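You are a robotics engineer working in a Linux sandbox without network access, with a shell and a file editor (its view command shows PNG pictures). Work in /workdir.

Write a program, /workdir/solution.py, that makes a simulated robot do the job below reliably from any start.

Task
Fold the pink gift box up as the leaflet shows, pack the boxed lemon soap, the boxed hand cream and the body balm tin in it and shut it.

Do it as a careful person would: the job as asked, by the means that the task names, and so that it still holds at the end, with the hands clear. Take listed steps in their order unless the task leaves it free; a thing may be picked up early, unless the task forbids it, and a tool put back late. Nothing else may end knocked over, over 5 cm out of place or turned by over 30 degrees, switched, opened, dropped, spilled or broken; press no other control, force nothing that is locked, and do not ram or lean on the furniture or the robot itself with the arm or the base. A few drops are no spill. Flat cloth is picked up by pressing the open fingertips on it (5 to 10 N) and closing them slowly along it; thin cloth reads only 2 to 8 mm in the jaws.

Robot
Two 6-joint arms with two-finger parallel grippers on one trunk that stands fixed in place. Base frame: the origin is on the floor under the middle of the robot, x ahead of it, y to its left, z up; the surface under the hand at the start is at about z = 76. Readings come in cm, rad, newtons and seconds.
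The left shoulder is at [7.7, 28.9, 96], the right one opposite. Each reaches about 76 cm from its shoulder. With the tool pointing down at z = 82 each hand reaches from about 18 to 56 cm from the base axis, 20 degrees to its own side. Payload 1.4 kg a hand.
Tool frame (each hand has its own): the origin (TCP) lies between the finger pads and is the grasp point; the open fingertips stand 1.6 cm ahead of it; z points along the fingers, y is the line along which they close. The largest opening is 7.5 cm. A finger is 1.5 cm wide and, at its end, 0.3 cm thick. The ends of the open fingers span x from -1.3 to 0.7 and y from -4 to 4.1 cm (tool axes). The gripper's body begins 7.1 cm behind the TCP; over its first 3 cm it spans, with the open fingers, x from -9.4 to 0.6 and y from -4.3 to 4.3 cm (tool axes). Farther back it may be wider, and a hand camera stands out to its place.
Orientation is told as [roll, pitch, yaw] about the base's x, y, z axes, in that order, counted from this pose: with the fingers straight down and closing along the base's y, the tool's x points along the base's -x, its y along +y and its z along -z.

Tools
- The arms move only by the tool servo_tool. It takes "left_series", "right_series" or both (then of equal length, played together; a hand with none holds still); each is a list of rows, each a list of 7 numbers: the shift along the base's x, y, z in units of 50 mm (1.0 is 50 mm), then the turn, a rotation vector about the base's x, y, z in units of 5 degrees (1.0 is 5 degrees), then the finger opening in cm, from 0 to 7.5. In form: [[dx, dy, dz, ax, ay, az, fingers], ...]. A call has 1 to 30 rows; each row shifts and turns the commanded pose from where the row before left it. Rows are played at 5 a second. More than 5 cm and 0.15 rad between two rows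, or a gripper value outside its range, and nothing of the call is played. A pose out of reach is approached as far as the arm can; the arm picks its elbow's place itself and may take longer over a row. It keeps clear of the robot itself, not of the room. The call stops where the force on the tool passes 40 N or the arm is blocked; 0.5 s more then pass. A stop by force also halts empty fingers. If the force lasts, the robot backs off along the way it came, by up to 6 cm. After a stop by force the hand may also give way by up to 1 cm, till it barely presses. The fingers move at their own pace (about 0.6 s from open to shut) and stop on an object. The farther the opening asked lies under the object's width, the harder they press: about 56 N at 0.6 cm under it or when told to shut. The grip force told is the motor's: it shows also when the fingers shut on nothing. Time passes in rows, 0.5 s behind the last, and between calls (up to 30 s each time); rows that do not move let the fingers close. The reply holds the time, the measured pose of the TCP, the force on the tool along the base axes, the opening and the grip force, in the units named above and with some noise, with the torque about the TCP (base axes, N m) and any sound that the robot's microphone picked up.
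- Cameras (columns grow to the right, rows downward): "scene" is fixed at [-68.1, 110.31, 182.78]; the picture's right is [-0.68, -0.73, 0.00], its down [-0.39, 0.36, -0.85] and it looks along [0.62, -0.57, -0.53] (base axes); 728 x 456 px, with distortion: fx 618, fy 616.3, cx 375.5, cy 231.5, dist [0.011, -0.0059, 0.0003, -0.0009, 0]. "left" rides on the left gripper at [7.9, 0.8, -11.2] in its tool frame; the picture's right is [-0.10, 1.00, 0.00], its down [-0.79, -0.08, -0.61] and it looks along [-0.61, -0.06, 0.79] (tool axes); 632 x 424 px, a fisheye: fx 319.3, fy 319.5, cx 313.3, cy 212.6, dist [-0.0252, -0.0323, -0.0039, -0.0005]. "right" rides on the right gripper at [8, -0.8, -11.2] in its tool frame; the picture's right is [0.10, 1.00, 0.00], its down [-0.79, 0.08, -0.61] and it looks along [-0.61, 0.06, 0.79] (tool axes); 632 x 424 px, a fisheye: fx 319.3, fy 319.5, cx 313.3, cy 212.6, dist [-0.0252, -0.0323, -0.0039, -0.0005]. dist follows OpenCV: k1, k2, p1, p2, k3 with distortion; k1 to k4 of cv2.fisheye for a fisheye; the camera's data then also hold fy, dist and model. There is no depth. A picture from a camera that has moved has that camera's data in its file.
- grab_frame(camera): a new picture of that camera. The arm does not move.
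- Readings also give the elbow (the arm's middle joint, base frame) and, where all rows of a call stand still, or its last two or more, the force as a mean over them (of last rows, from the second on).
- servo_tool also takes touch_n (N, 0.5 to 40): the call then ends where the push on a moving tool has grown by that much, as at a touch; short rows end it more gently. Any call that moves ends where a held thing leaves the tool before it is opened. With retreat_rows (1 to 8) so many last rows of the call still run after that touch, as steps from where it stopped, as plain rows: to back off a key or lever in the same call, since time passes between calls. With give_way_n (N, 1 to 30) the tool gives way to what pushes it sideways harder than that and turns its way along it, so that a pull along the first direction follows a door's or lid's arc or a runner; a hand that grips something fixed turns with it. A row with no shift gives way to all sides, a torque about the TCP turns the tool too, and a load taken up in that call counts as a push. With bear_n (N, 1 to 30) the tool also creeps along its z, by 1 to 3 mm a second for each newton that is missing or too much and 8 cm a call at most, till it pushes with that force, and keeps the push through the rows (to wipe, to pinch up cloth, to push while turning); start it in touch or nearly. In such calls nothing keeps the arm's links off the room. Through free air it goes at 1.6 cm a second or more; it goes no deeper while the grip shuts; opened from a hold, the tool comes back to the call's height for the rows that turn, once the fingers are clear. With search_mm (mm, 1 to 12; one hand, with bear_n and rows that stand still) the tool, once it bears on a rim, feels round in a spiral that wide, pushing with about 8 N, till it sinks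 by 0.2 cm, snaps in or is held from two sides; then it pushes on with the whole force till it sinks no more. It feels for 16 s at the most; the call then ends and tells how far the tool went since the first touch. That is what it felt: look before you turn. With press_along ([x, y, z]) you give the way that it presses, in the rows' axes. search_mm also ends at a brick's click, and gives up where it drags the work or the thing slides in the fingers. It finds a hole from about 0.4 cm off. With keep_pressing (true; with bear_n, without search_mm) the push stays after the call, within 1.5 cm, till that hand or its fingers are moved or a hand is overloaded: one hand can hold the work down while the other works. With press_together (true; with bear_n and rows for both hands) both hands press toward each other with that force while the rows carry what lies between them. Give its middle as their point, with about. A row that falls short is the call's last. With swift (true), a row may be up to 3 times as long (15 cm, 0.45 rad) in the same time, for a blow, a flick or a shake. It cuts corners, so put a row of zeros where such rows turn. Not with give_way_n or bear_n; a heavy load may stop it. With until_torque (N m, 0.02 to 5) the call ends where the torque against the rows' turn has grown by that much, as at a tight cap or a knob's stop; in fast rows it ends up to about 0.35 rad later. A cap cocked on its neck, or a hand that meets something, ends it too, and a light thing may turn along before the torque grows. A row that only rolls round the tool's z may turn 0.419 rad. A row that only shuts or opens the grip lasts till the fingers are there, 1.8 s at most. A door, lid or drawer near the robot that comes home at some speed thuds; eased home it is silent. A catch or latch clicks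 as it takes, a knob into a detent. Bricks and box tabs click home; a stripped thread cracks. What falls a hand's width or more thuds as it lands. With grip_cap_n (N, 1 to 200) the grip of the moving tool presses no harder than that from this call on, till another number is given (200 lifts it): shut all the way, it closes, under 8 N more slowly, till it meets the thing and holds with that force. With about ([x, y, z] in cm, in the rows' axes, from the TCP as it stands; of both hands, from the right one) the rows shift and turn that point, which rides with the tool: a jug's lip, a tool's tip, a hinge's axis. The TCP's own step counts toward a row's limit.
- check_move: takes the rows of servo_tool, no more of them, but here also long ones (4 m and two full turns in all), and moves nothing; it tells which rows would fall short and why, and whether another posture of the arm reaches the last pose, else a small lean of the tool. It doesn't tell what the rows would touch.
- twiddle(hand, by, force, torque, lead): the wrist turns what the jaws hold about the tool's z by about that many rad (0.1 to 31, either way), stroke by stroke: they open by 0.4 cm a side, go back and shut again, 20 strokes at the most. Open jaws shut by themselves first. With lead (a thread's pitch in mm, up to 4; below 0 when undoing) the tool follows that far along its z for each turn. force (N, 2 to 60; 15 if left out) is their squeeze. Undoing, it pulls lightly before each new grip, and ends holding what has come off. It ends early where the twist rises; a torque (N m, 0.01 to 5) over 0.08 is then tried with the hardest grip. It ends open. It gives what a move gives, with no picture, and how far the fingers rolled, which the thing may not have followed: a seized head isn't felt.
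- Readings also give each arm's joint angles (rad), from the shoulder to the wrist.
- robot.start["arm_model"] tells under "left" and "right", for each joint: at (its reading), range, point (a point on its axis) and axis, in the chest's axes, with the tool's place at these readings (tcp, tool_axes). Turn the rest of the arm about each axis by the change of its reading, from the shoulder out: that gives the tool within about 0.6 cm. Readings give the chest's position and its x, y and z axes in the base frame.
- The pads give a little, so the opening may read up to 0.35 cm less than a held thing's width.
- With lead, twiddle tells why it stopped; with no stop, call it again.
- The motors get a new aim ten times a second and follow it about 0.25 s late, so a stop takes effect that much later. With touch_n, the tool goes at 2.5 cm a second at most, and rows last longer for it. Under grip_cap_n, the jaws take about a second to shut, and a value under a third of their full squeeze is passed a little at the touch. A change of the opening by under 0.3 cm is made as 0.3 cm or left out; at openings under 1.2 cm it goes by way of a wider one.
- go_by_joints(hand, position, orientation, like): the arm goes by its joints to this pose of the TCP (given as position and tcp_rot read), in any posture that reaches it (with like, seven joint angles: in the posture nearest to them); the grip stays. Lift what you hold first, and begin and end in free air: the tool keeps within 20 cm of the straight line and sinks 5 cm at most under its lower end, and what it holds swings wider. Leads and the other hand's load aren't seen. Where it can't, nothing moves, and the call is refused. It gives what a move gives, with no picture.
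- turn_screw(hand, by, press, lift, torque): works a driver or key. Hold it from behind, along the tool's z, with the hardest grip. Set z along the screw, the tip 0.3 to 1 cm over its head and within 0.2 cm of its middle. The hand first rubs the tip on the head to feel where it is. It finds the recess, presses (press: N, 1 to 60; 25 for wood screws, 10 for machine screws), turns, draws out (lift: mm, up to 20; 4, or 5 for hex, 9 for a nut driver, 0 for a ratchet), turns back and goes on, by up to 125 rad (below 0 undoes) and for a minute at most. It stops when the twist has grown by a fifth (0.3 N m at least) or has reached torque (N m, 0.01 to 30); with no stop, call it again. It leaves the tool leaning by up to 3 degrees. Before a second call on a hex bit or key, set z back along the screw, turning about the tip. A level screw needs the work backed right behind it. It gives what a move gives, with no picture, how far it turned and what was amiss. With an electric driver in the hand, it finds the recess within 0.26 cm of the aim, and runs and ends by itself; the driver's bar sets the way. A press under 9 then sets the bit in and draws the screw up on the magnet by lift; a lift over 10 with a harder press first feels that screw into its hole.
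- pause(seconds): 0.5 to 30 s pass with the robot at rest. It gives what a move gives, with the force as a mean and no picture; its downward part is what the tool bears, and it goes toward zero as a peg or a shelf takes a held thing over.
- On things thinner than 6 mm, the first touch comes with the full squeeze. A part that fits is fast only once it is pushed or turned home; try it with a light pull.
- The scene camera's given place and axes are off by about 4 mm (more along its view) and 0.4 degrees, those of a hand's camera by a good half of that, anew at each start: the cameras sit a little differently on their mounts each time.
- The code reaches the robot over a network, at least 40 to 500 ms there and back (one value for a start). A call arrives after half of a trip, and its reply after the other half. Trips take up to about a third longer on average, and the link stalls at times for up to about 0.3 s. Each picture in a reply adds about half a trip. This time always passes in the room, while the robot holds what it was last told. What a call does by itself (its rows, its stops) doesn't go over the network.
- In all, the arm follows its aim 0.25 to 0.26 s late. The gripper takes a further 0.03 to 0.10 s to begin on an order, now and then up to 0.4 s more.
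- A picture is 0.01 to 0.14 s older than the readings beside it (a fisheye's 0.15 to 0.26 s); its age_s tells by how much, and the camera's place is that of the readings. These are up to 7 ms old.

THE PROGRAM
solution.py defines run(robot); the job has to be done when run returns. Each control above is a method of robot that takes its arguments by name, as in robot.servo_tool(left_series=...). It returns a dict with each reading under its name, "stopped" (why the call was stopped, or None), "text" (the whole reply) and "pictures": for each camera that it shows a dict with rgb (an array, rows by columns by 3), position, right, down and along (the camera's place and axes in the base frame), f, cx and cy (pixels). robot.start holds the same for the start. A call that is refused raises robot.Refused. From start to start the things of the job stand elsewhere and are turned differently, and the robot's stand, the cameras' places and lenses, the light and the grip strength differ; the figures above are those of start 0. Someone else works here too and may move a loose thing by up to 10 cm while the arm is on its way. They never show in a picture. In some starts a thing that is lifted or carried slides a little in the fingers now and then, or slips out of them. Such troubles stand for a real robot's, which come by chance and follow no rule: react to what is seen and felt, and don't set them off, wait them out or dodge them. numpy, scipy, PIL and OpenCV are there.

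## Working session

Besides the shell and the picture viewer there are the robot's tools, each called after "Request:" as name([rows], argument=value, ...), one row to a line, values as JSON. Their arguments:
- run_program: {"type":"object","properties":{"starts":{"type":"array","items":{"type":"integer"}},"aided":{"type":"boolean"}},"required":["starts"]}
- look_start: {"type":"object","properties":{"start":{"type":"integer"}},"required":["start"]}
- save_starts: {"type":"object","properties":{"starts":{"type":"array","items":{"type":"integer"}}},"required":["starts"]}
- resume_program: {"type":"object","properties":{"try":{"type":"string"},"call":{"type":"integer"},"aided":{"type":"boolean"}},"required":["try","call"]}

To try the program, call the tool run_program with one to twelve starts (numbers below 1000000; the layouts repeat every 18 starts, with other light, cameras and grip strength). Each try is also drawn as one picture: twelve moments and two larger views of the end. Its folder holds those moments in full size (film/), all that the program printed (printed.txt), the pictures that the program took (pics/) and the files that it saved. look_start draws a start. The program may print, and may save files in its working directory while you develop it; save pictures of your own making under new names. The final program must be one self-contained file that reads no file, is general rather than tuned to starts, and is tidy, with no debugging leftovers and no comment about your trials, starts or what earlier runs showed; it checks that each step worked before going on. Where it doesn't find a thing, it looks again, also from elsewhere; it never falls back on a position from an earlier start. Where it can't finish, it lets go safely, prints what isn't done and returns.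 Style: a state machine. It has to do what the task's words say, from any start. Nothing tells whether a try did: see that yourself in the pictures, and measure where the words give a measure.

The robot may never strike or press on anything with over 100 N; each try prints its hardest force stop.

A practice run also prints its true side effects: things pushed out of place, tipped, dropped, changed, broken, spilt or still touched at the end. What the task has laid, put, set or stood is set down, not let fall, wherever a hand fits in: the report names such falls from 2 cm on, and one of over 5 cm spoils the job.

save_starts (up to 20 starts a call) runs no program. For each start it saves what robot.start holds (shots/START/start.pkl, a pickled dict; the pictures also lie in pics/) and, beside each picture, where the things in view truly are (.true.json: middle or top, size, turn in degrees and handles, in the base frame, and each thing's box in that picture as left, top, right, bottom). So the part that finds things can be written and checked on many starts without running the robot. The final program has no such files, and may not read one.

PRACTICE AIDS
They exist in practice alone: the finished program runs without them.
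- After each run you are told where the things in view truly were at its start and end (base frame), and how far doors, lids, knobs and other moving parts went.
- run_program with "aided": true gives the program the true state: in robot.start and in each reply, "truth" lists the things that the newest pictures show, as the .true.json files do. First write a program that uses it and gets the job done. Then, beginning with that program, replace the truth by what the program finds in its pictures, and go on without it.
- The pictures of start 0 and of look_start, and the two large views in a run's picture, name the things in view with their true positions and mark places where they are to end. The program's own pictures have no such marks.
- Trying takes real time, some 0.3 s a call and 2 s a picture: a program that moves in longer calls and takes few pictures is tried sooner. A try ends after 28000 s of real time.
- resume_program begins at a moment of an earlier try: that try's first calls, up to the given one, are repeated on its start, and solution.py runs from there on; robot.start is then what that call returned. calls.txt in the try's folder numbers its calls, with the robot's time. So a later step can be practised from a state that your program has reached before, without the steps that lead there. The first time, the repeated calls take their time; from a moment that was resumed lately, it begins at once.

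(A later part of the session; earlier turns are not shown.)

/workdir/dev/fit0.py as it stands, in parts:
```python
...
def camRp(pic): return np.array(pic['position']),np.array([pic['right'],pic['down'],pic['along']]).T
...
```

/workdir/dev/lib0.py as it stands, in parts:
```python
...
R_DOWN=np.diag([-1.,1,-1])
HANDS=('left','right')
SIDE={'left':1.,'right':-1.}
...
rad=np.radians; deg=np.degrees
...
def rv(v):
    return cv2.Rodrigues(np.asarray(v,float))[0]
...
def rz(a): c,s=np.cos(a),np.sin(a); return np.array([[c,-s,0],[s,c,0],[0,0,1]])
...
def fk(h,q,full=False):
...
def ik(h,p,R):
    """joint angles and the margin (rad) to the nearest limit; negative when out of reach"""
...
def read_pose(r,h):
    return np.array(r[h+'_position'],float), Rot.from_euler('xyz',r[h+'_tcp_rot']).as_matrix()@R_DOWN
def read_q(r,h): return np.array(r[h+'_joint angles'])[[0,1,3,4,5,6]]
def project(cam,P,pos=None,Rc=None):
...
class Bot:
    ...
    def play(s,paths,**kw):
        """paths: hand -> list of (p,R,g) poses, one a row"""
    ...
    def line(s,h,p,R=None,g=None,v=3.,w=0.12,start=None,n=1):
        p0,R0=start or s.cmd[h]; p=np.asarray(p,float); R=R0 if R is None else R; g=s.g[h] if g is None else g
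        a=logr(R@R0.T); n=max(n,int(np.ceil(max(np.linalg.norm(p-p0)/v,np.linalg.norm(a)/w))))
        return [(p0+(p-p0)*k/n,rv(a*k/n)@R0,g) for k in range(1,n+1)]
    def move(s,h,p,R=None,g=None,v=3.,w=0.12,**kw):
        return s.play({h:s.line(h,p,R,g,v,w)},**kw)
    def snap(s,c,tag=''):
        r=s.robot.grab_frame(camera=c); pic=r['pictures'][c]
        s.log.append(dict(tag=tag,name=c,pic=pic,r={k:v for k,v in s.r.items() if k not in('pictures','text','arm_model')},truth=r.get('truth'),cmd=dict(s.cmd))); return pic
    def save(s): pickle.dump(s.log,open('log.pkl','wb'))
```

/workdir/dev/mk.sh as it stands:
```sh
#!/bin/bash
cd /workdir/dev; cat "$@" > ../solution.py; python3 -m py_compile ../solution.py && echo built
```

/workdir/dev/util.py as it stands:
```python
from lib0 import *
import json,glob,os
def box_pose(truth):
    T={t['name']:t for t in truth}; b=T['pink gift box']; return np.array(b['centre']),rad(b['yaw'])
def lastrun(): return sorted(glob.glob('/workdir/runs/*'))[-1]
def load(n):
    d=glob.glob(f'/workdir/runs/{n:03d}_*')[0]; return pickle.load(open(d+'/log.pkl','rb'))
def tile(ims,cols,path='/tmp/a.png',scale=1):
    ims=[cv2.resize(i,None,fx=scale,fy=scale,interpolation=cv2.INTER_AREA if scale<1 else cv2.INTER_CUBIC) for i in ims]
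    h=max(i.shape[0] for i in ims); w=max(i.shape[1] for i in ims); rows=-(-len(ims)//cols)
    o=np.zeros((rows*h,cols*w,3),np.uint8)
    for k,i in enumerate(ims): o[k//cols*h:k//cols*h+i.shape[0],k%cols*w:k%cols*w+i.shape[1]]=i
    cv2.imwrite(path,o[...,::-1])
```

```bash
cd /workdir/dev; cat > fit3.py <<'E'
from fit0 import *
D=pickle.load(open('/tmp/D3.pkl','rb'))
st=pickle.load(open('../shots/5/start.pkl','rb'))
def grav(h,q):
    p,R,P,Z=fk(h,q,True)
    com=[(P[1]+P[2])/2,(P[2]+P[3])/2,(P[3]+P[4])/2,P[4]+3*R[:,2],P[4]+8*R[:,2]+R[:,0]]; m=[1.4,1.0,0.45,0.4,0.65]
    return np.array([sum(np.cross(com[j]-P[i],[0,0,-m[j]*9.81])@Z[i] for j in range(max(0,i-1),5)) for i in range(6)])/100
for h in HANDS:
    E=[d for d in D if d[0]['name']==h]
    p,R=read_pose(st,h); pos,Rc=camRp(st['pictures'][h]); t0=R.T@(pos-p); M0=R.T@Rc
    Q=[];DQ=[];DC=[];prev=read_q(st,h)
    for e,p2,R2,*_ in E:
        pos,Rc=camRp(e['pic']); R=Rc@M0.T; q=ik(h,pos-R@t0,R)[0]
        R=R2@M0.T; qt=ik(h,p2-R@t0,R)[0]; qc=ik(h,*e['cmd'][h])[0]
        print(h,deg(q-read_q(e['r'],h)),'true-read',deg(qt-q),'cmd-read',deg(qc-q),np.sign(q-prev).astype(int),grav(h,q)[1:5]); prev=q
E
python3 fit3.py | cut -c1-220
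```

```text
left [ 0.01 -0.06  0.14 -0.21  0.03  0.09] true-read [-1.59  4.03 -5.87  4.87 -0.7  -0.91] cmd-read [ 0.    1.12 -1.33  1.19  0.5   0.33] [ 1  1 -1  1  1  1] [11.08  4.44 -0.39 -0.25]
left [ 0.09 -0.1   0.15 -0.08 -0.01  0.06] true-read [-1.73  2.54 -1.89  2.31 -0.77 -2.33] cmd-read [ 0.14 -0.88  0.47 -0.54 -0.26 -0.65] [ 1 -1  1 -1 -1 -1] [10.08  4.96  0.41 -0.08]
left [-0.04 -0.06  0.07 -0.1   0.01  0.01] true-read [-0.71  2.9  -2.84  3.36 -0.16 -1.63] cmd-read [ 0.01 -0.61 -0.41  0.33 -0.55 -0.4 ] [-1 -1  1  1 -1 -1] [7.68 4.71 0.13 0.3 ]
left [ 0.03 -0.04  0.14 -0.22 -0.    0.06] true-read [ -0.75   8.91 -15.4    9.88  -0.46  -1.24] cmd-read [ 0.35  0.58 -0.38  0.31  0.28  0.25] [ 1  1 -1  1  1  1] [11.22  5.09  0.33 -0.05]
left [-0.01  0.02 -0.1   0.02  0.02 -0.15] true-read [-0.6   2.91 -3.62  3.41 -0.24 -1.39] cmd-read [ 0.11 -1.04  0.92 -0.73 -0.4   0.7 ] [-1  1  1 -1 -1  1] [11.14  4.76 -0.04  0.28]
left [ 0.08 -0.04  0.09 -0.1  -0.    0.09] true-read [-1.26  2.81 -2.36  2.94 -0.32 -1.88] cmd-read [ 0.22 -0.79  0.16 -0.2   0.5  -0.22] [ 1 -1  1 -1  1 -1] [10.42  4.8   0.37  0.1 ]
left [-0.06 -0.14  0.13 -0.04 -0.1   0.04] true-read [-0.84  2.81 -2.25  2.82 -0.46 -1.95] cmd-read [-0.09 -0.42  0.42  0.02 -0.39 -0.34] [-1 -1  1  1 -1 -1] [7.6  5.37 0.57 0.16]
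left [-0.03 -0.17  0.25 -0.12 -0.07 -0.06] true-read [-1.52  1.94 -0.51  1.55 -0.62 -2.34] cmd-read [ 0.3   1.02 -1.37  1.07  0.7   0.48] [ 1  1 -1 -1  1  1] [9.94 5.15 0.5  0.02]
left [ 0.01 -0.16  0.22 -0.12 -0.11 -0.14] true-read [-0.89  2.7  -2.3   3.38 -0.17 -1.88] cmd-read [-0.05 -0.78 -0.14  0.51 -0.21 -0.42] [-1 -1  1 -1 -1 -1] [9.37 4.96 0.48 0.14]
left [ 0.11 -0.13  0.11 -0.04  0.01  0.1 ] true-read [-1.55  2.57 -1.62  2.2  -0.53 -2.13] cmd-read [ 0.17 -0.75  0.23  0.08  0.53  0.48] [ 1 -1  1  1  1  1] [ 8.53  4.76  0.36 -0.11]
left [ 0.09 -0.12 -0.01 -0.06 -0.03  0.04] true-read [-0.5   2.84 -2.68  2.76  0.1  -1.1 ] cmd-read [-0.23  0.7  -0.86  0.46 -0.41 -0.61] [-1  1 -1  1 -1 -1] [ 8.73  4.85 -0.08  0.14]
left [-0.08  0.05 -0.1   0.03  0.1  -0.05] true-read [-0.81  2.8  -3.63  3.4   0.02 -1.19] cmd-read [ 0.01  0.31  0.66 -0.42 -0.58  0.76] [-1  1 -1 -1 -1  1] [10.64  3.77 -0.63  0.31]
left [ 0.05 -0.07  0.12 -0.11  0.02 -0.04] true-read [-1.18  3.03 -3.14  3.49 -0.31 -1.88] cmd-read [ 0.35 -1.3   0.4  -0.12  0.38  0.47] [ 1 -1  1 -1  1  1] [10.87  4.81  0.21  0.23]
left [ 0.09 -0.22  0.42 -0.22 -0.03  0.06] true-read [-0.76  3.93 -4.74  4.04 -0.01 -1.03] cmd-read [ 0.23 -0.56 -0.42  0.27  0.28 -0.29] [ 1 -1 -1  1  1 -1] [10.85  4.98  0.04 -0.18]
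left [ 0.12 -0.09  0.24 -0.22  0.01  0.03] true-read [-0.97  2.27 -0.92  1.54  0.43 -0.79] cmd-read [ 0.33 -0.22 -0.85  0.95 -0.41 -0.15] [ 1 -1  1  1 -1 -1] [ 9.68  4.34 -0.51 -0.12]
left [ 0.12 -0.28  0.29 -0.14  0.08  0.17] true-read [-1.5   2.62 -1.23  1.59 -0.85 -2.46] cmd-read [ 0.24 -0.32 -0.35  0.05  0.29  0.35] [ 1 -1  1 -1  1  1] [ 6.74  4.8   0.87 -0.14]
right [ 0.01 -0.12  0.15 -0.15  0.04  0.02] true-read [ 0.27 -0.74  0.55  0.38  0.34 -3.28] cmd-read [ 0.29  0.45 -0.31 -0.39  0.48  0.2 ] [ 1  1  1 -1  1  1] [ 8.6   4.8   0.55 -0.15]
right [-0.05 -0.07  0.14 -0.12  0.04  0.02] true-read [ 0.4  -1.03  0.39  0.05  0.39 -3.74] cmd-read [-0.15 -0.63  0.33 -0.01 -0.47  0.25] [-1  1  1  1 -1  1] [ 7.55  3.75 -0.17  0.25]
right [ 0.07 -0.02 -0.01 -0.01  0.07  0.02] true-read [ 0.5  -0.53  0.46  0.35  0.53 -3.34] cmd-read [ 0.26  0.55 -0.46 -0.27  0.53 -0.16] [ 1 -1 -1 -1  1  1] [ 8.09  4.65  0.39 -0.25]
right [ 0.04 -0.16  0.15  0.04  0.1   0.14] true-read [ 1.53 -0.53  0.55  0.38  0.84 -2.6 ] cmd-read [-0.13 -0.36 -0.65  0.03  0.25  0.1 ] [-1 -1 -1  1  1  1] [ 6.32  5.27  0.37 -0.27]
right [-0.08 -0.15  0.38 -0.33  0.02  0.01] true-read [-0.21 -0.99  1.03 -0.33 -0.04 -4.56] cmd-read [-0.09  0.88 -1.35  0.96 -0.39 -0.18] [-1  1 -1  1 -1 -1] [11.04  4.51 -0.07  0.35]
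right [ 0.15  0.06 -0.01  0.11  0.13  0.12] true-read [ 0.06 -1.34  0.62  0.67  0.43 -3.83] cmd-read [ 0.   -0.54  0.63 -0.9   0.14 -0.51] [ 1 -1  1 -1  1 -1] [ 4.57  5.37  0.74 -0.13]
right [ 0.13  0.3  -0.49  0.41  0.01  0.16] true-read [ 0.1  -0.49  0.26  0.44  0.5  -3.45] cmd-read [-0.01  0.8  -0.88 -0.05  0.29 -0.57] [ 1  1 -1  1  1 -1] [11.37  4.99  0.05 -0.44]
right [ 0.02 -0.14  0.31 -0.15  0.12 -0.06] true-read [ 0.53 -0.84  0.8   0.37  0.56 -3.79] cmd-read [-0.12 -0.56  0.33 -0.66 -0.19  0.15] [-1 -1  1 -1 -1  1] [ 9.05  5.27  0.81 -0.03]
right [-0.05 -0.07  0.07 -0.15 -0.13  0.06] true-read [ 0.29 -0.71  0.32 -0.11  0.35 -3.66] cmd-read [-0.24  1.25 -1.39  0.54  0.33 -0.27] [-1  1 -1  1 -1 -1] [10.84  4.7  -0.25  0.01]
right [-0.06 -0.08  0.17 -0.13 -0.02 -0.01] true-read [ 0.17 -0.8   0.4  -0.1   0.3  -3.61] cmd-read [-0.07  1.5  -1.5   0.44 -0.51 -0.21] [-1  1  1 -1 -1 -1] [10.85  4.69 -0.24  0.06]
right [ 0.09 -0.11  0.01 -0.02  0.02 -0.01] true-read [ 0.32  0.03 -0.27  0.58  0.09 -3.28] cmd-read [ 0.    1.4  -1.6   0.69  0.52  0.31] [ 1  1 -1 -1  1  1] [11.48  5.    0.06 -0.38]
right [ 0.14  0.07 -0.    0.04  0.08  0.06] true-read [ 0.34 -1.29  0.32  0.96  0.78 -3.86] cmd-read [-0.53  0.06 -0.    0.54 -0.53 -0.54] [-1 -1  1 -1 -1 -1] [3.51 5.37 0.65 0.01]
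right [-0.04 -0.25  0.26 -0.11 -0.03 -0.11] true-read [ 0.37 -1.89  1.79 -0.56  0.4  -3.66] cmd-read [-0.16  0.35 -0.22 -0.31 -0.39  0.5 ] [-1  1 -1  1 -1  1] [6.85 5.46 0.63 0.2 ]
right [ 0.18  0.09 -0.1   0.06 -0.02 -0.22] true-read [ 0.13 -1.02  0.54 -0.01  0.77 -3.5 ] cmd-read [-0.02  0.53 -0.53  0.26  0.13 -0.13] [ 1  1 -1  1  1 -1] [ 8.49  4.69 -0.13 -0.02]
right [ 0.09 -0.06  0.09  0.06  0.02  0.03] true-read [ 0.13 -0.23 -0.26  0.7   0.07 -3.7 ] cmd-read [ 0.23  0.68 -0.47  0.07  0.44  0.36] [ 1  1 -1  1  1  1] [10.16  4.9  -0.02 -0.23]
right [ 0.11 -0.06  0.09  0.05  0.11  0.01] true-read [ 0.06 -0.99  0.91  0.22  0.43 -4.21] cmd-read [-0.34 -0.27  0.52 -0.83 -0.51 -0.11] [-1 -1  1 -1 -1 -1] [ 7.12  4.33  0.91 -0.04]
```

```bash
cd /workdir/dev; cat > lib1.py <<'E'
from scipy.ndimage import map_coordinates
TABLE=76.0; TH=0.27
def mirror(half):
    half=np.array(half,float); return np.vstack([half,half[::-1]*[-1,1]])
HALF=[(3.2,-19.38),(3.3,-19.68),(6.6,-19.68),(6.7,-19.38),(8.63,-19.38),(8.9,-14.45),(9.5,-14.28),(13.1,-14.28),(14.12,-12.2),(14.12,-8.35),(14.29,-8.3),(14.29,8.3),(14.12,8.35),(14.09,12.2),(13.1,14.27),(9.5,14.27),(8.9,14.4),(10.33,15.15),(11.85,16.87),(13,19.2),(13,27.78),(8.7,29.43),(8.7,30.03),(8.24,30.03),(7.03,34.3)]
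OUTLINE=mirror(HALF)
def samples(poly,step=0.5):
    P=[];N=[]
    for i in range(len(poly)):
        a,b=poly[i],poly[(i+1)%len(poly)]; L=np.linalg.norm(b-a)
        if L<1.2: continue
        n=max(1,int((L-0.6)/step)); t=(0.3+(L-0.6)*(np.arange(n)+0.5)/n)/L; d=(b-a)/L
        P+=list(a+t[:,None]*(b-a)); N+=[[d[1],-d[0]]]*n
    return np.c_[P,np.full(len(P),TH)],np.c_[N,np.zeros(len(P))]
OUT_P,OUT_N=samples(OUTLINE)
def chan(rgb):
    f=rgb.astype(np.float32); c=f[...,0]-f[...,1]; s=f.sum(2)+10
    return c,(c/s>0.055)&((f[...,2]-f[...,1])/s>-0.045)&(s>130),s/3
def cam_pose(pic): return np.array(pic['position']),np.array([pic['right'],pic['down'],pic['along']]).T
def fit_flat(pic,pos,Rc,rng=(30,20,12,8,5,3,3)):
    """camera pose in the box frame"""
    c,pink,v=chan(pic['rgb']); H,W=c.shape; pk=pink.astype(np.float32); Pw,Nw=OUT_P,OUT_N
    for r in rng:
        uv=project(pic,Pw,pos,Rc); t=project(pic,Pw+0.05*np.cross([0,0,1],Nw),pos,Rc)-uv; n=np.c_[t[:,1],-t[:,0]]; n/=np.linalg.norm(n,axis=1)[:,None]
        n*=np.sign(((project(pic,Pw+0.05*Nw,pos,Rc)-uv)*n).sum(1))[:,None]
        k=np.arange(-r-4,r+4.01,0.5); S=uv[:,None]+k[None,:,None]*n[:,None]
        g=lambda m:map_coordinates(m,[S[...,1],S[...,0]],order=1,cval=0)
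        C=g(c);K=g(pk);V=g(v); obs=[];idx=[]
        for i in range(len(Pw)):
            if not(4<uv[i,0]<W-4 and 4<uv[i,1]<H-4): continue
            j=np.nonzero((K[i,8:-9]>=0.5)&(K[i,9:-8]<0.5))[0]+8
            j=[a for a in j if K[i,a-8:a].mean()>0.7 and K[i,a+2:a+9].mean()<0.2 and V[i,a+8]>0.75*V[i,a-6]]
            if not j: continue
            a=min(j,key=lambda a:abs(k[a])); hi,lo=C[i,a-7:a-4].mean(),C[i,a+5:a+8].mean()
            if hi-lo<10: continue
            obs.append(uv[i]+(k[a-4]-0.25+0.5*np.clip((C[i,a-4:a+5]-lo)/(hi-lo),0,1).sum())*n[i]); idx.append(i)
        if len(idx)<30: return None
        obs=np.array(obs); nn=n[idx]; Pi=Pw[idx]
        f=lambda x:((project(pic,Pi,pos+x[:3],rv(x[3:])@Rc)-obs)*nn).sum(1)
        s=least_squares(lambda x:np.r_[f(x),x[:3]*0.3,x[3:]*3],np.zeros(6),loss='cauchy',f_scale=max(0.7,r/4))
        pos=pos+s.x[:3]; Rc=rv(s.x[3:])@Rc
    res=f(s.x)
    return pos,Rc,np.median(np.abs(res)),len(res),np.linalg.inv(s.jac.T@s.jac)
def grav(h,q):
    p,R,P,Z=fk(h,q,True)
    com=np.array([(P[1]+P[2])/2,(P[2]+P[3])/2,(P[3]+P[4])/2,P[4]+3*R[:,2],P[4]+8*R[:,2]+R[:,0]]); m=np.array([1.4,1.0,0.45,0.4,0.65])*0.0981
    g=np.zeros(6)
    for i in range(1,6):
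        d=m[i-1:]@(com[i-1:]-P[i]); g[i]=-d[1]*Z[i,0]+d[0]*Z[i,1]
    return g
CAL_MEAN=np.r_[np.zeros(6),rad([0,0.05,0.08,0.5,0.5,0.5]),np.zeros(6)]
CAL_SD=np.r_[rad([2,2,2,3,3,3]),rad([1e-3,0.05,0.1,0.4,0.4,0.3]),0.2,0.2,0.25,rad([.25,.25,.25])]
class Cal:
    def __init__(s,st):
        s.x={h:CAL_MEAN.copy() for h in HANDS}; s.mount={}
        for h in HANDS:
            p,R=read_pose(st,h); pos,Rc=cam_pose(st['pictures'][h]); U,_,V=np.linalg.svd(R.T@Rc); s.mount[h]=(R.T@(pos-p),U@V)
    def q_of(s,h,pic):
        pos,Rc=cam_pose(pic); U,_,V=np.linalg.svd(Rc); R=U@V@s.mount[h][1].T; return ik(h,pos-R@s.mount[h][0],R)[0]
    def true(s,h,q,x=None,g=None):
        x=s.x[h] if x is None else x; return fk(h,q+x[:6]+x[6:12]*(grav(h,q) if g is None else g))
    def cam(s,h,q,x=None,g=None):
        x=s.x[h] if x is None else x; p,R=s.true(h,q,x,g); return p+R@(s.mount[h][0]+x[12:15]),R@rv(x[15:18])@s.mount[h][1]
    def to_read(s,h,p,R):
        q,m=ik(h,p,R); x=s.x[h]; q=q-x[:6]-x[6:12]*grav(h,q); return fk(h,q)
    def solve(s,obs,box):
        G=[grav(o[0],o[1]) for o in obs]; Wt=[np.linalg.inv(np.linalg.cholesky(o[4]*1.0+np.diag(np.r_[[0.1]*3,[rad(0.25)]*3]**2))) for o in obs]
        def f(z):
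            X={'left':z[:18],'right':z[18:36]}; Rb=rz(z[38]); c=np.r_[z[36:38],TABLE]; r=[(X[h]-CAL_MEAN)/CAL_SD for h in HANDS]
            for (h,q,pos,Rc,_),g,w in zip(obs,G,Wt):
                p,R=s.cam(h,q,X[h],g); r.append(w@np.r_[Rb.T@(p-c)-pos,cv2.Rodrigues(Rb.T@R@Rc.T)[0].ravel()])
            return np.concatenate(r)
        z=least_squares(f,np.r_[s.x['left'],s.x['right'],box],x_scale=np.r_[CAL_SD,CAL_SD,1,1,.02],loss='soft_l1',f_scale=2.,max_nfev=15)
        s.x={'left':z.x[:18],'right':z.x[18:36]}; print('cal rms',z.fun[36:].std(),z.x[36:38],deg(z.x[38]))
        for h in HANDS: print(h,deg(s.x[h][:12]),s.x[h][12:15],deg(s.x[h][15:]))
        return z.x[36:]
def tool(yaw,lean=(0,0)):
    """fingers down turned by yaw (deg), then tipped so that they point toward the base's x, y by lean (deg)"""
    return rv(rad([lean[1],-lean[0],0]))@rz(rad(yaw))@R_DOWN
TIP=np.array([0,0,1.6])
class Dev(Bot):
    def setup(s):
        s.cal=Cal(s.robot.start); b=[t for t in s.robot.start['truth'] if t['name']=='pink gift box'][0]; s.box=np.r_[b['centre'][:2],rad(b['yaw'])]
        obs=[]; c=s.box[:2]
        for h in HANDS:
            o='right' if h=='left' else 'left'; sd=SIDE[h]
            s.move(o,[26,SIDE[o]*28,100],R_DOWN)
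            for dx,dy,z,yaw,lean in [(0,2,96,0,(0,0)),(0,0,86,-70,(0,-10)),(6,4,88,-20,(30,0)),(-2,4,84,30,(-10,-25)),(2,6,90,-100,(10,-35)),(4,-2,83,-45,(-15,15))]:
                s.move(h,[c[0]+dx,c[1]-4+sd*(dy+4),z],tool(sd*yaw,(lean[0],sd*lean[1]))); pic=s.snap(h,'cal')
                q=s.cal.q_of(h,pic); p,R=s.cal.cam(h,q); Rb=rz(s.box[2]); F=fit_flat(pic,Rb.T@(p-np.r_[c,TABLE]),Rb.T@R)
                if F and F[2]<0.6: obs.append((h,q,F[0],F[1],F[4]))
                else: print('bad fit',h,F and F[2:4])
            s.move(h,[26,sd*25,100],R_DOWN)
        s.box=s.cal.solve(obs,s.box)
    def W(s,p): return np.r_[s.box[:2],TABLE]+rz(s.box[2])@np.asarray(p,float)
    def now(s,h):
        p,R=s.cal.true(h,ik(h,*read_pose(s.r,h))[0]); return p+R@TIP,R
    def nowb(s,h): return rz(s.box[2]).T@(s.now(h)[0]-np.r_[s.box[:2],TABLE])
    def aim(s,h):
        p,R=s.cal.true(h,ik(h,*s.cmd[h])[0]); return p+R@TIP,R
    def path(s,h,way,v=3.,w=0.12):
        """way: (tip,R,g) true poses"""
        out=[]; a=s.aim(h); g=s.g[h]
        for p,R,g2 in way:
            R=a[1] if R is None else R; g=g if g2 is None else g2
            for pp,RR,_ in s.line(h,p,R,g,v,w,start=a):
                if ik(h,pp-RR@TIP,RR)[1]<0.0: print('REACH',h,pp,ik(h,pp-RR@TIP,RR))
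                out.append((*s.cal.to_read(h,pp-RR@TIP,RR),g))
            a=(np.asarray(p,float),R)
        return out
    def go(s,h,p,R=None,g=None,v=3.,w=0.12,**kw): return s.play({h:s.path(h,[(p,R,g)],v,w)},**kw)
    def ang(s,truth=None):
        T=truth or s.r['truth']; b=[t for t in T if t['name']=='pink gift box']
        return ' '.join(f"{''.join(w[0] for w in t['name'][14:].split())}={t['now']:.0f}" for t in T if 'now' in t and abs(t['now'])>=1)+(f" box{b[0]['centre']} {b[0]['yaw']} t{b[0]['tilt']}" if b else '')
    def say(s,h,tag=''): print(tag,h[0],'tip',s.nowb(h),'F',rz(s.box[2]).T@s.r[h+'_contact_force'],'g',s.r[h+'_grip_width'],s.ang())
    def keep(s,name='state'): pickle.dump({k:v for k,v in s.__dict__.items() if k not in('robot','log','r','cal')}|{'calx':s.cal.__dict__},open(name+'.pkl','wb'))
    def restore(s,blob):
        import base64
        d=pickle.loads(base64.b64decode(blob)); s.cal=Cal.__new__(Cal); s.cal.__dict__.update(d.pop('calx')); s.__dict__.update(d)
E
cat > e2.py <<'E'
def run(robot):
    B=Dev(robot); B.setup(); B.keep(); print('time',B.r['time'])
    # views of the left gripper from the right camera
    B.go('right',[30,-8,88],tool(90,(0,35)))
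    for yaw,g in ((0,7.5),(-90,7.5),(-45,0),(-90,0)):
        B.go('left',[32,10,84],tool(yaw),g); B.snap('right','grip')
    B.snap('left','shut')
    B.save()
E
./mk.sh lib0.py lib1.py e2.py
```

```text
built
```

Request:
run_program(starts=[5], aided=true)

```text
start 5: the program ran to its end; ended at 69 s after 38 calls; force stops 0; side effects: none; picture: runs/004_start5/film.png
truly, at the start (base frame, cm): pink gift box middle [35.7, -5.3, 76.1], turned -178.0 degrees; boxed lemon soap middle [58.9, 0.0, 78.3], turned -98.0 degrees; pink gift box inside top [35.7, -5.4, 76.3], turned -178.0 degrees; boxed hand cream middle [56.5, -13.8, 78.3], turned -98.0 degrees; body balm tin middle [54.4, -26.2, 78.2], turned -100.0 degrees; pink gift box right front ear middle [23.5, 5.5, 76.1], turned to -0.0 degrees (shut 90.0, open 0.0); pink gift box back wall middle [36.2, -16.5, 76.1], turned to -0.0 degrees (shut 90.0, open 0.0); pink gift box lid middle [36.6, -27.2, 76.1], turned to 0.0 degrees (shut 90.0, open 0.0); pink gift box front wall middle [35.2, 6.0, 76.1], turned to -0.0 degrees (shut 90.0, open 0.0); pink gift box wall top middle [35.1, 8.8, 76.1], turned to -0.0 degrees (shut 90.0, open 0.0); pink gift box right side middle [24.0, -5.8, 76.1], turned to 0.0 degrees (shut 90.0, open 0.0); pink gift box right lid wing middle [26.0, -28.0, 76.1], turned to 0.0 degrees (shut 90.0, open 0.0); pink gift box right back ear middle [24.5, -16.9, 76.1], turned to 0.0 degrees (shut 90.0, open 0.0); pink gift box inner wall middle [35.0, 11.7, 76.1], turned to -0.0 degrees (shut 90.0, open 0.0); pink gift box left lid wing middle [47.3, -27.0, 76.1], turned to 0.0 degrees (shut 90.0, open 0.0); pink gift box left back ear middle [47.9, -15.9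, 76.1], turned to 0.0 degrees (shut 90.0, open 0.0)
truly, at the end (base frame, cm): pink gift box middle [35.7, -5.3, 76.1], turned -178.0 degrees; boxed lemon soap middle [58.9, 0.0, 78.3], turned -98.0 degrees; pink gift box inside top [35.7, -5.4, 76.3], turned -178.0 degrees; boxed hand cream middle [56.5, -13.8, 78.3], turned -98.0 degrees; body balm tin middle [54.4, -26.2, 78.2], turned -100.0 degrees; pink gift box inner wall middle [35.0, 11.7, 76.1], turned to -0.0 degrees (shut 90.0, open 0.0); pink gift box wall top middle [35.1, 8.8, 76.1], turned to -0.0 degrees (shut 90.0, open 0.0); pink gift box right side middle [24.0, -5.8, 76.1], turned to 0.0 degrees (shut 90.0, open 0.0); pink gift box front wall middle [35.2, 6.0, 76.1], turned to -0.0 degrees (shut 90.0, open 0.0); pink gift box right front ear middle [23.5, 5.5, 76.1], turned to -0.0 degrees (shut 90.0, open 0.0); pink gift box back wall middle [36.2, -16.5, 76.1], turned to -0.0 degrees (shut 90.0, open 0.0); pink gift box right back ear middle [24.5, -16.9, 76.1], turned to 0.0 degrees (shut 90.0, open 0.0); pink gift box left side middle [47.4, -4.8, 76.1], turned to 0.0 degrees (shut 90.0, open 0.0); pink gift box left front ear middle [46.9, 6.5, 76.1], turned to -0.0 degrees (shut 90.0, open 0.0); pink gift box left back ear middle [47.9, -15.9, 76.1], turned to 0.0 degrees (shut 90.0, open 0.0); pink gift box lid middle [36.6, -27.2, 76.1], turned to 0.0 degrees (shut 90.0, open 0.0)
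truly, parts that move: pink gift box right front ear turns from 90 (shut) to 0 (open) degrees: -0 at the start, -0 to -0 on the way, -0 at the end; pink gift box back wall turns from 90 (shut) to 0 (open) degrees: -0 at the start, -0 to -0 on the way, -0 at the end; pink gift box lid turns from 90 (shut) to 0 (open) degrees: 0 at the start, 0 to 0 on the way, 0 at the end; pink gift box front wall turns from 90 (shut) to 0 (open) degrees: -0 at the start, -0 to -0 on the way, -0 at the end; pink gift box wall top turns from 90 (shut) to 0 (open) degrees: -0 at the start, -0 to -0 on the way, -0 at the end; pink gift box right side turns from 90 (shut) to 0 (open) degrees: 0 at the start, 0 to 0 on the way, 0 at the end; pink gift box right lid wing turns from 90 (shut) to 0 (open) degrees: 0 at the start, 0 to 0 on the way, 0 at the end; pink gift box right back ear turns from 90 (shut) to 0 (open) degrees: 0 at the start, 0 to 0 on the way, 0 at the end
cal rms 0.6392750645084234 [35.33 -4.95] -177.19525824576968
left [-0.73  0.6  -0.73  1.88 -0.22 -0.93 -0.    0.06  0.08  0.46  0.39  0.49] [-0.12  0.04  0.06] [-0.05  0.22 -0.01]
right [ 0.86 -1.27  0.07 -0.18  0.38 -3.43  0.    0.06  0.08  0.64  0.4   0.5 ] [ 0.21 -0.03 -0.18] [-0.1   0.16 -0.02]
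time 52.2
```

```bash
cd /workdir/dev; python3 - <<'E'
from util import *
L=load(4)
tile([e['pic']['rgb'][::-1,::-1] for e in L[-5:-1]],2,scale=1.2)
E
sed -n 26,32p ../runs/004*/calls.txt
```

```text
26 49.0 s servo_tool
27 49.3 s grab_frame
28 52.2 s servo_tool
29 56.1 s servo_tool
30 58.7 s servo_tool
31 59.0 s grab_frame
32 62.9 s servo_tool
```

View /tmp/a.png

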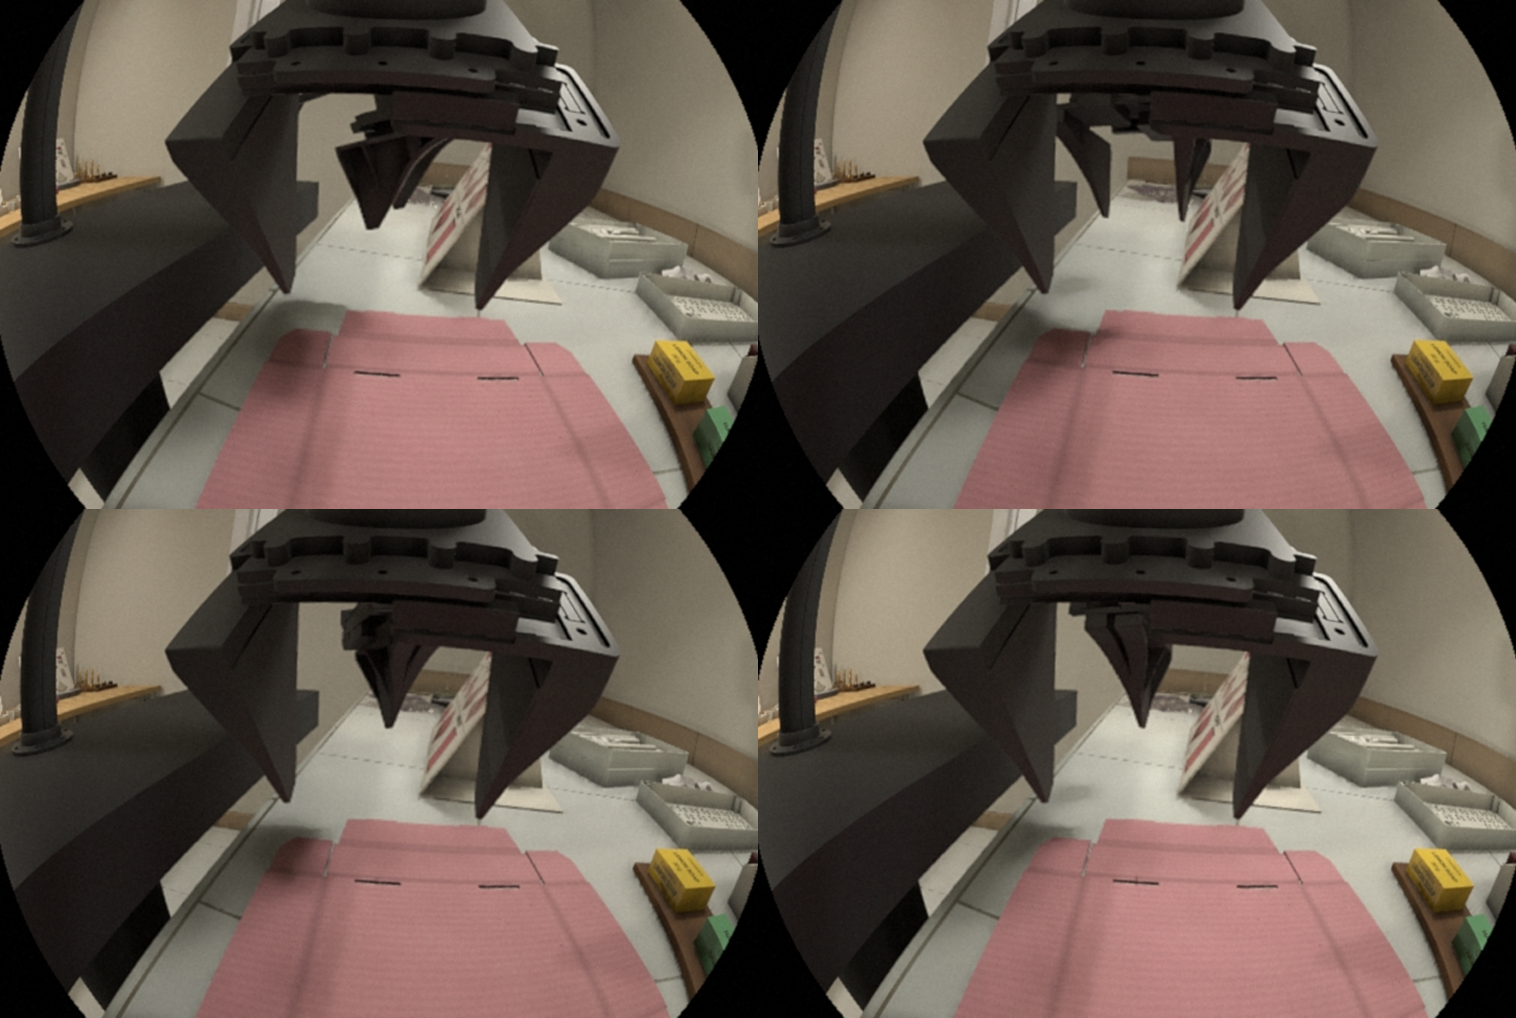

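```bash
cd /workdir/dev; cat >> util.py <<'E'
exec(open('/workdir/dev/lib1.py').read())
def dev_state(n,name='state'):
    import base64
    d=glob.glob(f'/workdir/runs/{n:03d}_*')[0]; B=Dev.__new__(Dev); B.restore(base64.b64encode(open(f'{d}/{name}.pkl','rb').read())); return B
E
cat > blob.py <<'E'
import sys,glob,base64
d=glob.glob(f'/workdir/runs/{int(sys.argv[1]):03d}_*')[0]; n=sys.argv[2] if len(sys.argv)>2 else 'state'
open('/workdir/dev/blob_.py','w').write(f"BLOB={base64.b64encode(open(f'{d}/{n}.pkl','rb').read())!r}\n")
E
python3 - <<'E'
from util import *
L=load(4); B=dev_state(4); ims=[]
for e,pl in ((L[-5],'xz'),(L[-4],'yz'),(L[-2],'yz')):
    pos,Rc=B.cal.cam('right',B.cal.q_of('right',e['pic'])); p,R=B.cal.true('left',read_q(e['r'],'left'))
    a,b=np.meshgrid(np.arange(-10,10,0.04),np.arange(-12,3,0.04))
    T=np.stack([a,-4+0*a,b],-1) if pl=='xz' else np.stack([0*a,a,b],-1)
    uv=project(e['pic'],p+T@R.T,pos,Rc).astype(np.float32); im=cv2.remap(e['pic']['rgb'],uv[...,0],uv[...,1],cv2.INTER_CUBIC)
    im=(255*(im/255.)**0.5).astype(np.uint8)
    for k in range(-10,10,2): cv2.line(im,((k+10)*25,0),((k+10)*25,375),(0,0,255) if k else (255,0,0),1)
    for k in range(-12,3,2): cv2.line(im,(0,(k+12)*25),(500,(k+12)*25),(0,0,255) if k else (255,0,0),1)
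    ims.append(im)
tile(ims,3)
E
python3 blob.py 4
cat > e3.py <<'E'
def run(robot):
    B=Dev(robot); B.restore(BLOB); W=B.W; y0=deg(B.box[2])-180
    # right holds the base with shut fingers
    Rr=tool(y0+90,(0,20))
    B.go('right',W([1,3,5]),Rr,0); B.go('right',W([1,3,1]),v=1); B.say('right')
    for z in (0.6,0.3,0,-0.3,-0.6,-1,-1.5): B.go('right',W([1,3,z]),v=0.5); B.say('right',z)
    # left: one finger at the inner wall's edge
    Rl=tool(y0,(0,-20))
    d=Rl[:,1]*3.75   # the +y finger (outer)
    B.go('left',W([0,-21,4])-d,Rl,7.5); 
    for z in (1,0.6,0.3,0,-0.3,-0.6): B.go('left',W([0,-21,z])-d,v=0.5); B.say('left',z); print(B.nowb('left')+rz(B.box[2]).T@B.now('left')[1][:,1]*3.75)
    B.snap('left')
    for y in (-20,-19.5,-19,-18.5): B.go('left',W([0,y,-0.2])-d,v=0.5); B.say('left',y); print(B.nowb('left')+rz(B.box[2]).T@B.now('left')[1][:,1]*3.75)
    B.snap('left')
    for z in (0.3,0.6,1,1.5,2): B.go('left',W([0,-18.5,z])-d,v=0.5); B.say('left',z); print(B.nowb('left')+rz(B.box[2]).T@B.now('left')[1][:,1]*3.75)
    B.snap('left');B.snap('right');B.snap('scene')
    B.save()
E
./mk.sh lib0.py lib1.py blob_.py e3.py
```

```text
built
```

View /tmp/a.png

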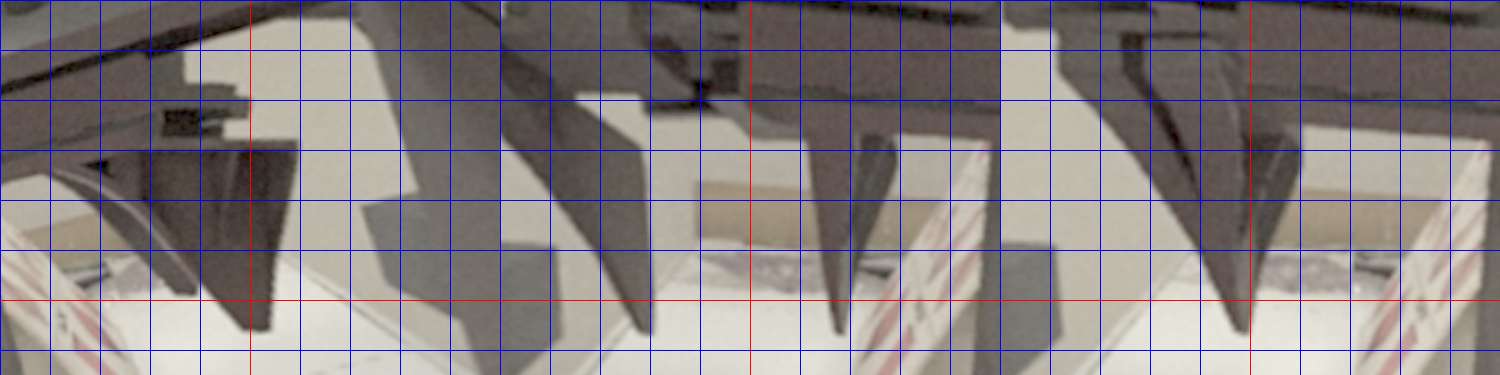

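Request:
resume_program(try="004_start5", call=28, aided=true)

```text
start 5: the program ran to its end; ended at 88 s after 30 calls; force stops 0; side effects: gb box is still touched; picture: runs/005_start5/film.png
truly, at the start (base frame, cm): pink gift box middle [35.7, -5.3, 76.1], turned -178.0 degrees; boxed lemon soap middle [58.9, 0.0, 78.3], turned -98.0 degrees; pink gift box inside top [35.7, -5.4, 76.3], turned -178.0 degrees; boxed hand cream middle [56.5, -13.8, 78.3], turned -98.0 degrees; body balm tin middle [54.4, -26.2, 78.2], turned -100.0 degrees; pink gift box right front ear middle [23.5, 5.5, 76.1], turned to -0.0 degrees (shut 90.0, open 0.0); pink gift box back wall middle [36.2, -16.5, 76.1], turned to -0.0 degrees (shut 90.0, open 0.0); pink gift box lid middle [36.6, -27.2, 76.1], turned to 0.0 degrees (shut 90.0, open 0.0); pink gift box front wall middle [35.2, 6.0, 76.1], turned to -0.0 degrees (shut 90.0, open 0.0); pink gift box wall top middle [35.1, 8.8, 76.1], turned to -0.0 degrees (shut 90.0, open 0.0); pink gift box right side middle [24.0, -5.8, 76.1], turned to 0.0 degrees (shut 90.0, open 0.0); pink gift box right lid wing middle [26.0, -28.0, 76.1], turned to 0.0 degrees (shut 90.0, open 0.0); pink gift box right back ear middle [24.5, -16.9, 76.1], turned to 0.0 degrees (shut 90.0, open 0.0); pink gift box inner wall middle [35.0, 11.7, 76.1], turned to -0.0 degrees (shut 90.0, open 0.0); pink gift box left lid wing middle [47.3, -27.0, 76.1], turned to 0.0 degrees (shut 90.0, open 0.0); pink gift box left back ear middle [47.9, -15.9, 76.1], turned to 0.0 degrees (shut 90.0, open 0.0)
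truly, at the end (base frame, cm): pink gift box middle [35.7, -5.3, 76.1], turned -178.0 degrees; boxed lemon soap middle [58.9, 0.0, 78.3], turned -98.0 degrees; pink gift box inside top [35.7, -5.4, 76.3], turned -178.0 degrees; boxed hand cream middle [56.5, -13.8, 78.3], turned -98.0 degrees; body balm tin middle [54.4, -26.2, 78.2], turned -100.0 degrees; pink gift box inner wall middle [35.0, 11.7, 76.2], turned to -0.0 degrees (shut 90.0, open 0.0); pink gift box back wall middle [36.2, -16.5, 76.1], turned to 0.0 degrees (shut 90.0, open 0.0); pink gift box wall top middle [35.1, 8.9, 76.2], turned to -0.0 degrees (shut 90.0, open 0.0); pink gift box front wall middle [35.2, 6.0, 76.1], turned to -0.0 degrees (shut 90.0, open 0.0); pink gift box right side middle [24.0, -5.8, 76.1], turned to 0.0 degrees (shut 90.0, open 0.0); pink gift box left side middle [47.4, -4.7, 76.1], turned to 0.0 degrees (shut 90.0, open 0.0); pink gift box right back ear middle [24.5, -16.9, 76.2], turned to 0.0 degrees (shut 90.0, open 0.0); pink gift box right front ear middle [23.5, 5.5, 76.2], turned to -0.0 degrees (shut 90.0, open 0.0); pink gift box left back ear middle [47.9, -15.9, 76.2], turned to 0.0 degrees (shut 90.0, open 0.0); pink gift box left front ear middle [46.9, 6.5, 76.2], turned to -0.0 degrees (shut 90.0, open 0.0); pink gift box lid middle [36.7, -27.2, 76.2], turned to -0.0 degrees (shut 90.0, open 0.0)
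truly, parts that move: pink gift box right front ear turns from 90 (shut) to 0 (open) degrees: -0 at the start, -0 to -0 on the way, -0 at the end; pink gift box back wall turns from 90 (shut) to 0 (open) degrees: -0 at the start, -0 to -0 on the way, 0 at the end; pink gift box lid turns from 90 (shut) to 0 (open) degrees: 0 at the start, 0 to 0 on the way, -0 at the end; pink gift box front wall turns from 90 (shut) to 0 (open) degrees: -0 at the start, -0 to -0 on the way, -0 at the end; pink gift box wall top turns from 90 (shut) to 0 (open) degrees: -0 at the start, -0 to -0 on the way, -0 at the end; pink gift box right side turns from 90 (shut) to 0 (open) degrees: 0 at the start, 0 to 0 on the way, 0 at the end; pink gift box right lid wing turns from 90 (shut) to 0 (open) degrees: 0 at the start, 0 to 0 on the way, 0 at the end; pink gift box right back ear turns from 90 (shut) to 0 (open) degrees: 0 at the start, 0 to 0 on the way, 0 at the end
 r tip [0.81 3.05 1.52] F [0.2  0.09 0.6 ] g 0.0  box[35.7, -5.3, 76.1] -178.0 t0
0.6 r tip [0.81 3.08 1.1 ] F [-0.62 -0.37  0.4 ] g 0.0  box[35.7, -5.3, 76.1] -178.0 t0
0.3 r tip [0.8  3.05 0.87] F [-0.52 -0.38  1.3 ] g 0.0  box[35.7, -5.3, 76.1] -178.0 t0
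0 r tip [0.79 3.05 0.84] F [0.57 1.47 3.9 ] g 0.0  box[35.7, -5.3, 76.1] -178.0 t0
-0.3 r tip [0.79 3.06 0.81] F [0.54 0.87 5.8 ] g 0.0  box[35.7, -5.3, 76.1] -178.0 t0
-0.6 r tip [0.78 3.06 0.8 ] F [1.57 1.42 8.2 ] g 0.0  box[35.7, -5.3, 76.1] -178.0 t0
-1 r tip [0.79 3.06 0.76] F [ 2.03  2.6  11.7 ] g 0.0  box[35.7, -5.3, 76.1] -178.0 t0
-1.5 r tip [0.79 3.03 0.71] F [ 3.03  2.55 14.6 ] g 0.0  box[35.7, -5.3, 76.1] -178.0 t0
1 l tip [  1.81 -21.6    4.85] F [-0.38  0.52  1.5 ] g 7.5  box[35.7, -5.3, 76.1] -178.0 t0
[  0.84 -25.11   3.93]
0.6 l tip [  1.87 -21.63   4.46] F [-0.41 -0.28  0.8 ] g 7.5  box[35.7, -5.3, 76.1] -178.0 t0
[  0.9  -25.13   3.54]
0.3 l tip [  1.8  -21.58   4.17] F [-0.17  0.61  0.5 ] g 7.5  box[35.7, -5.3, 76.1] -178.0 t0
[  0.83 -25.09   3.26]
0 l tip [  1.57 -21.59   4.1 ] F [0.33 0.58 2.5 ] g 7.5  box[35.7, -5.3, 76.1] -178.0 t0
[  0.6  -25.1    3.19]
-0.3 l tip [  1.36 -21.43   3.96] F [ 1.94 -1.2   3.5 ] g 7.5  box[35.7, -5.3, 76.1] -178.0 t0
[  0.37 -24.93   3.05]
-0.6 l tip [  1.27 -21.46   3.62] F [ 1.37 -0.67  3.9 ] g 7.5  box[35.7, -5.3, 76.1] -178.0 t0
[  0.29 -24.97   2.71]
-20 l tip [  2.18 -20.67   3.42] F [ 0.28 -0.51 -0.3 ] g 7.5  box[35.7, -5.3, 76.1] -178.0 t0
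[  1.2  -24.17   2.49]
-19.5 l tip [  2.18 -20.04   3.52] F [ 2.03 -1.4   0.1 ] g 7.5  box[35.7, -5.3, 76.1] -178.0 t0
[  1.19 -23.54   2.57]
-19 l tip [  2.17 -19.66   3.42] F [ 1.12 -1.66  0.6 ] g 7.5  box[35.7, -5.3, 76.1] -178.0 t0
[  1.19 -23.15   2.47]
-18.5 l tip [  2.25 -19.2    3.45] F [ 0.16 -0.81  0.  ] g 7.5  box[35.7, -5.3, 76.1] -178.0 t0
[  1.27 -22.7    2.51]
0.3 l tip [  2.37 -19.21   3.59] F [-0.34 -0.78 -0.4 ] g 7.5  box[35.7, -5.3, 76.1] -178.0 t0
[  1.4  -22.71   2.65]
0.6 l tip [  2.41 -19.2    3.76] F [ 1.14 -1.26 -1.7 ] g 7.5  box[35.7, -5.3, 76.1] -178.0 t0
[  1.44 -22.7    2.82]
1 l tip [  2.44 -19.21   4.15] F [ 0.7  -0.03 -1.3 ] g 7.5  box[35.7, -5.3, 76.1] -178.0 t0
[  1.47 -22.71   3.21]
1.5 l tip [  2.45 -19.21   4.64] F [ 0.21  0.19 -1.4 ] g 7.5  box[35.7, -5.3, 76.1] -178.0 t0
[  1.5  -22.72   3.7 ]
2 l tip [  2.38 -19.2    5.11] F [ 0.07 -0.7  -2.4 ] g 7.5  box[35.7, -5.3, 76.1] -178.0 t0
[  1.43 -22.71   4.17]
```

```bash
cd /workdir/dev; python3 - <<'E'
from util import *
L=load(5)
for e in L[:1]:
    print({k:v for k,v in e['r'].items() if k!='truth'}); print(e['cmd']['left'])
tile([e['pic']['rgb'] for e in L[-2:]],2)
E
cat ../runs/005*/calls.txt | sed -n 28,42p
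```

```text
{'stopped': None, 'time': 74.4, 'left_position': [33.13, 16.27, 81.58], 'left_tcp_rot': [-0.277, -0.419, -0.117], 'left_contact_force': [-1.4, 0.6, 3.9], 'left_moment': [0.19, -0.31, 0.08], 'left_grip_width': 7.5, 'left_gripper_force': 0.1, 'left_joint angles': [0.34, 0.126, 0.0, 2.456, 0.094, 1.389, 0.209], 'left_elbow': [10.99, 28.21, 122.2], 'right_position': [34.67, -8.89, 77.88], 'right_tcp_rot': [-0.004, -0.366, 1.548], 'right_contact_force': [-3.7, -2.9, 15.2], 'right_moment': [-0.11, 0.01, 0.01], 'right_grip_width': 0.0, 'right_gripper_force': 42.5, 'right_joint angles': [0.593, 0.485, 0.0, 2.073, 0.361, 1.276, -0.922], 'right_elbow': [17.9, -22.01, 119.39], "left joints allow a turn about the tool's z of": [2.443, -1.92], 'chest position': [-0.03, -0.0, 96.0], 'chest axes': [[1.0, 0.0, 0.0003], [0.0, 1.0, 0.0], [-0.0003, 0.0, 1.0]]}
(array([35.06, 12.39, 78.62]), array([[-1.  , -0.04,  0.03],
       [-0.05,  0.93, -0.35],
       [-0.02, -0.35, -0.94]]))
28 52.2 s servo_tool
29 55.8 s servo_tool
30 57.5 s servo_tool
31 58.5 s servo_tool
32 59.5 s servo_tool
33 60.5 s servo_tool
34 61.5 s servo_tool
35 62.6 s servo_tool
36 63.6 s servo_tool
37 64.6 s servo_tool
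38 67.2 s servo_tool
39 69.2 s servo_tool
40 70.3 s servo_tool
41 71.3 s servo_tool
42 72.3 s servo_tool
```

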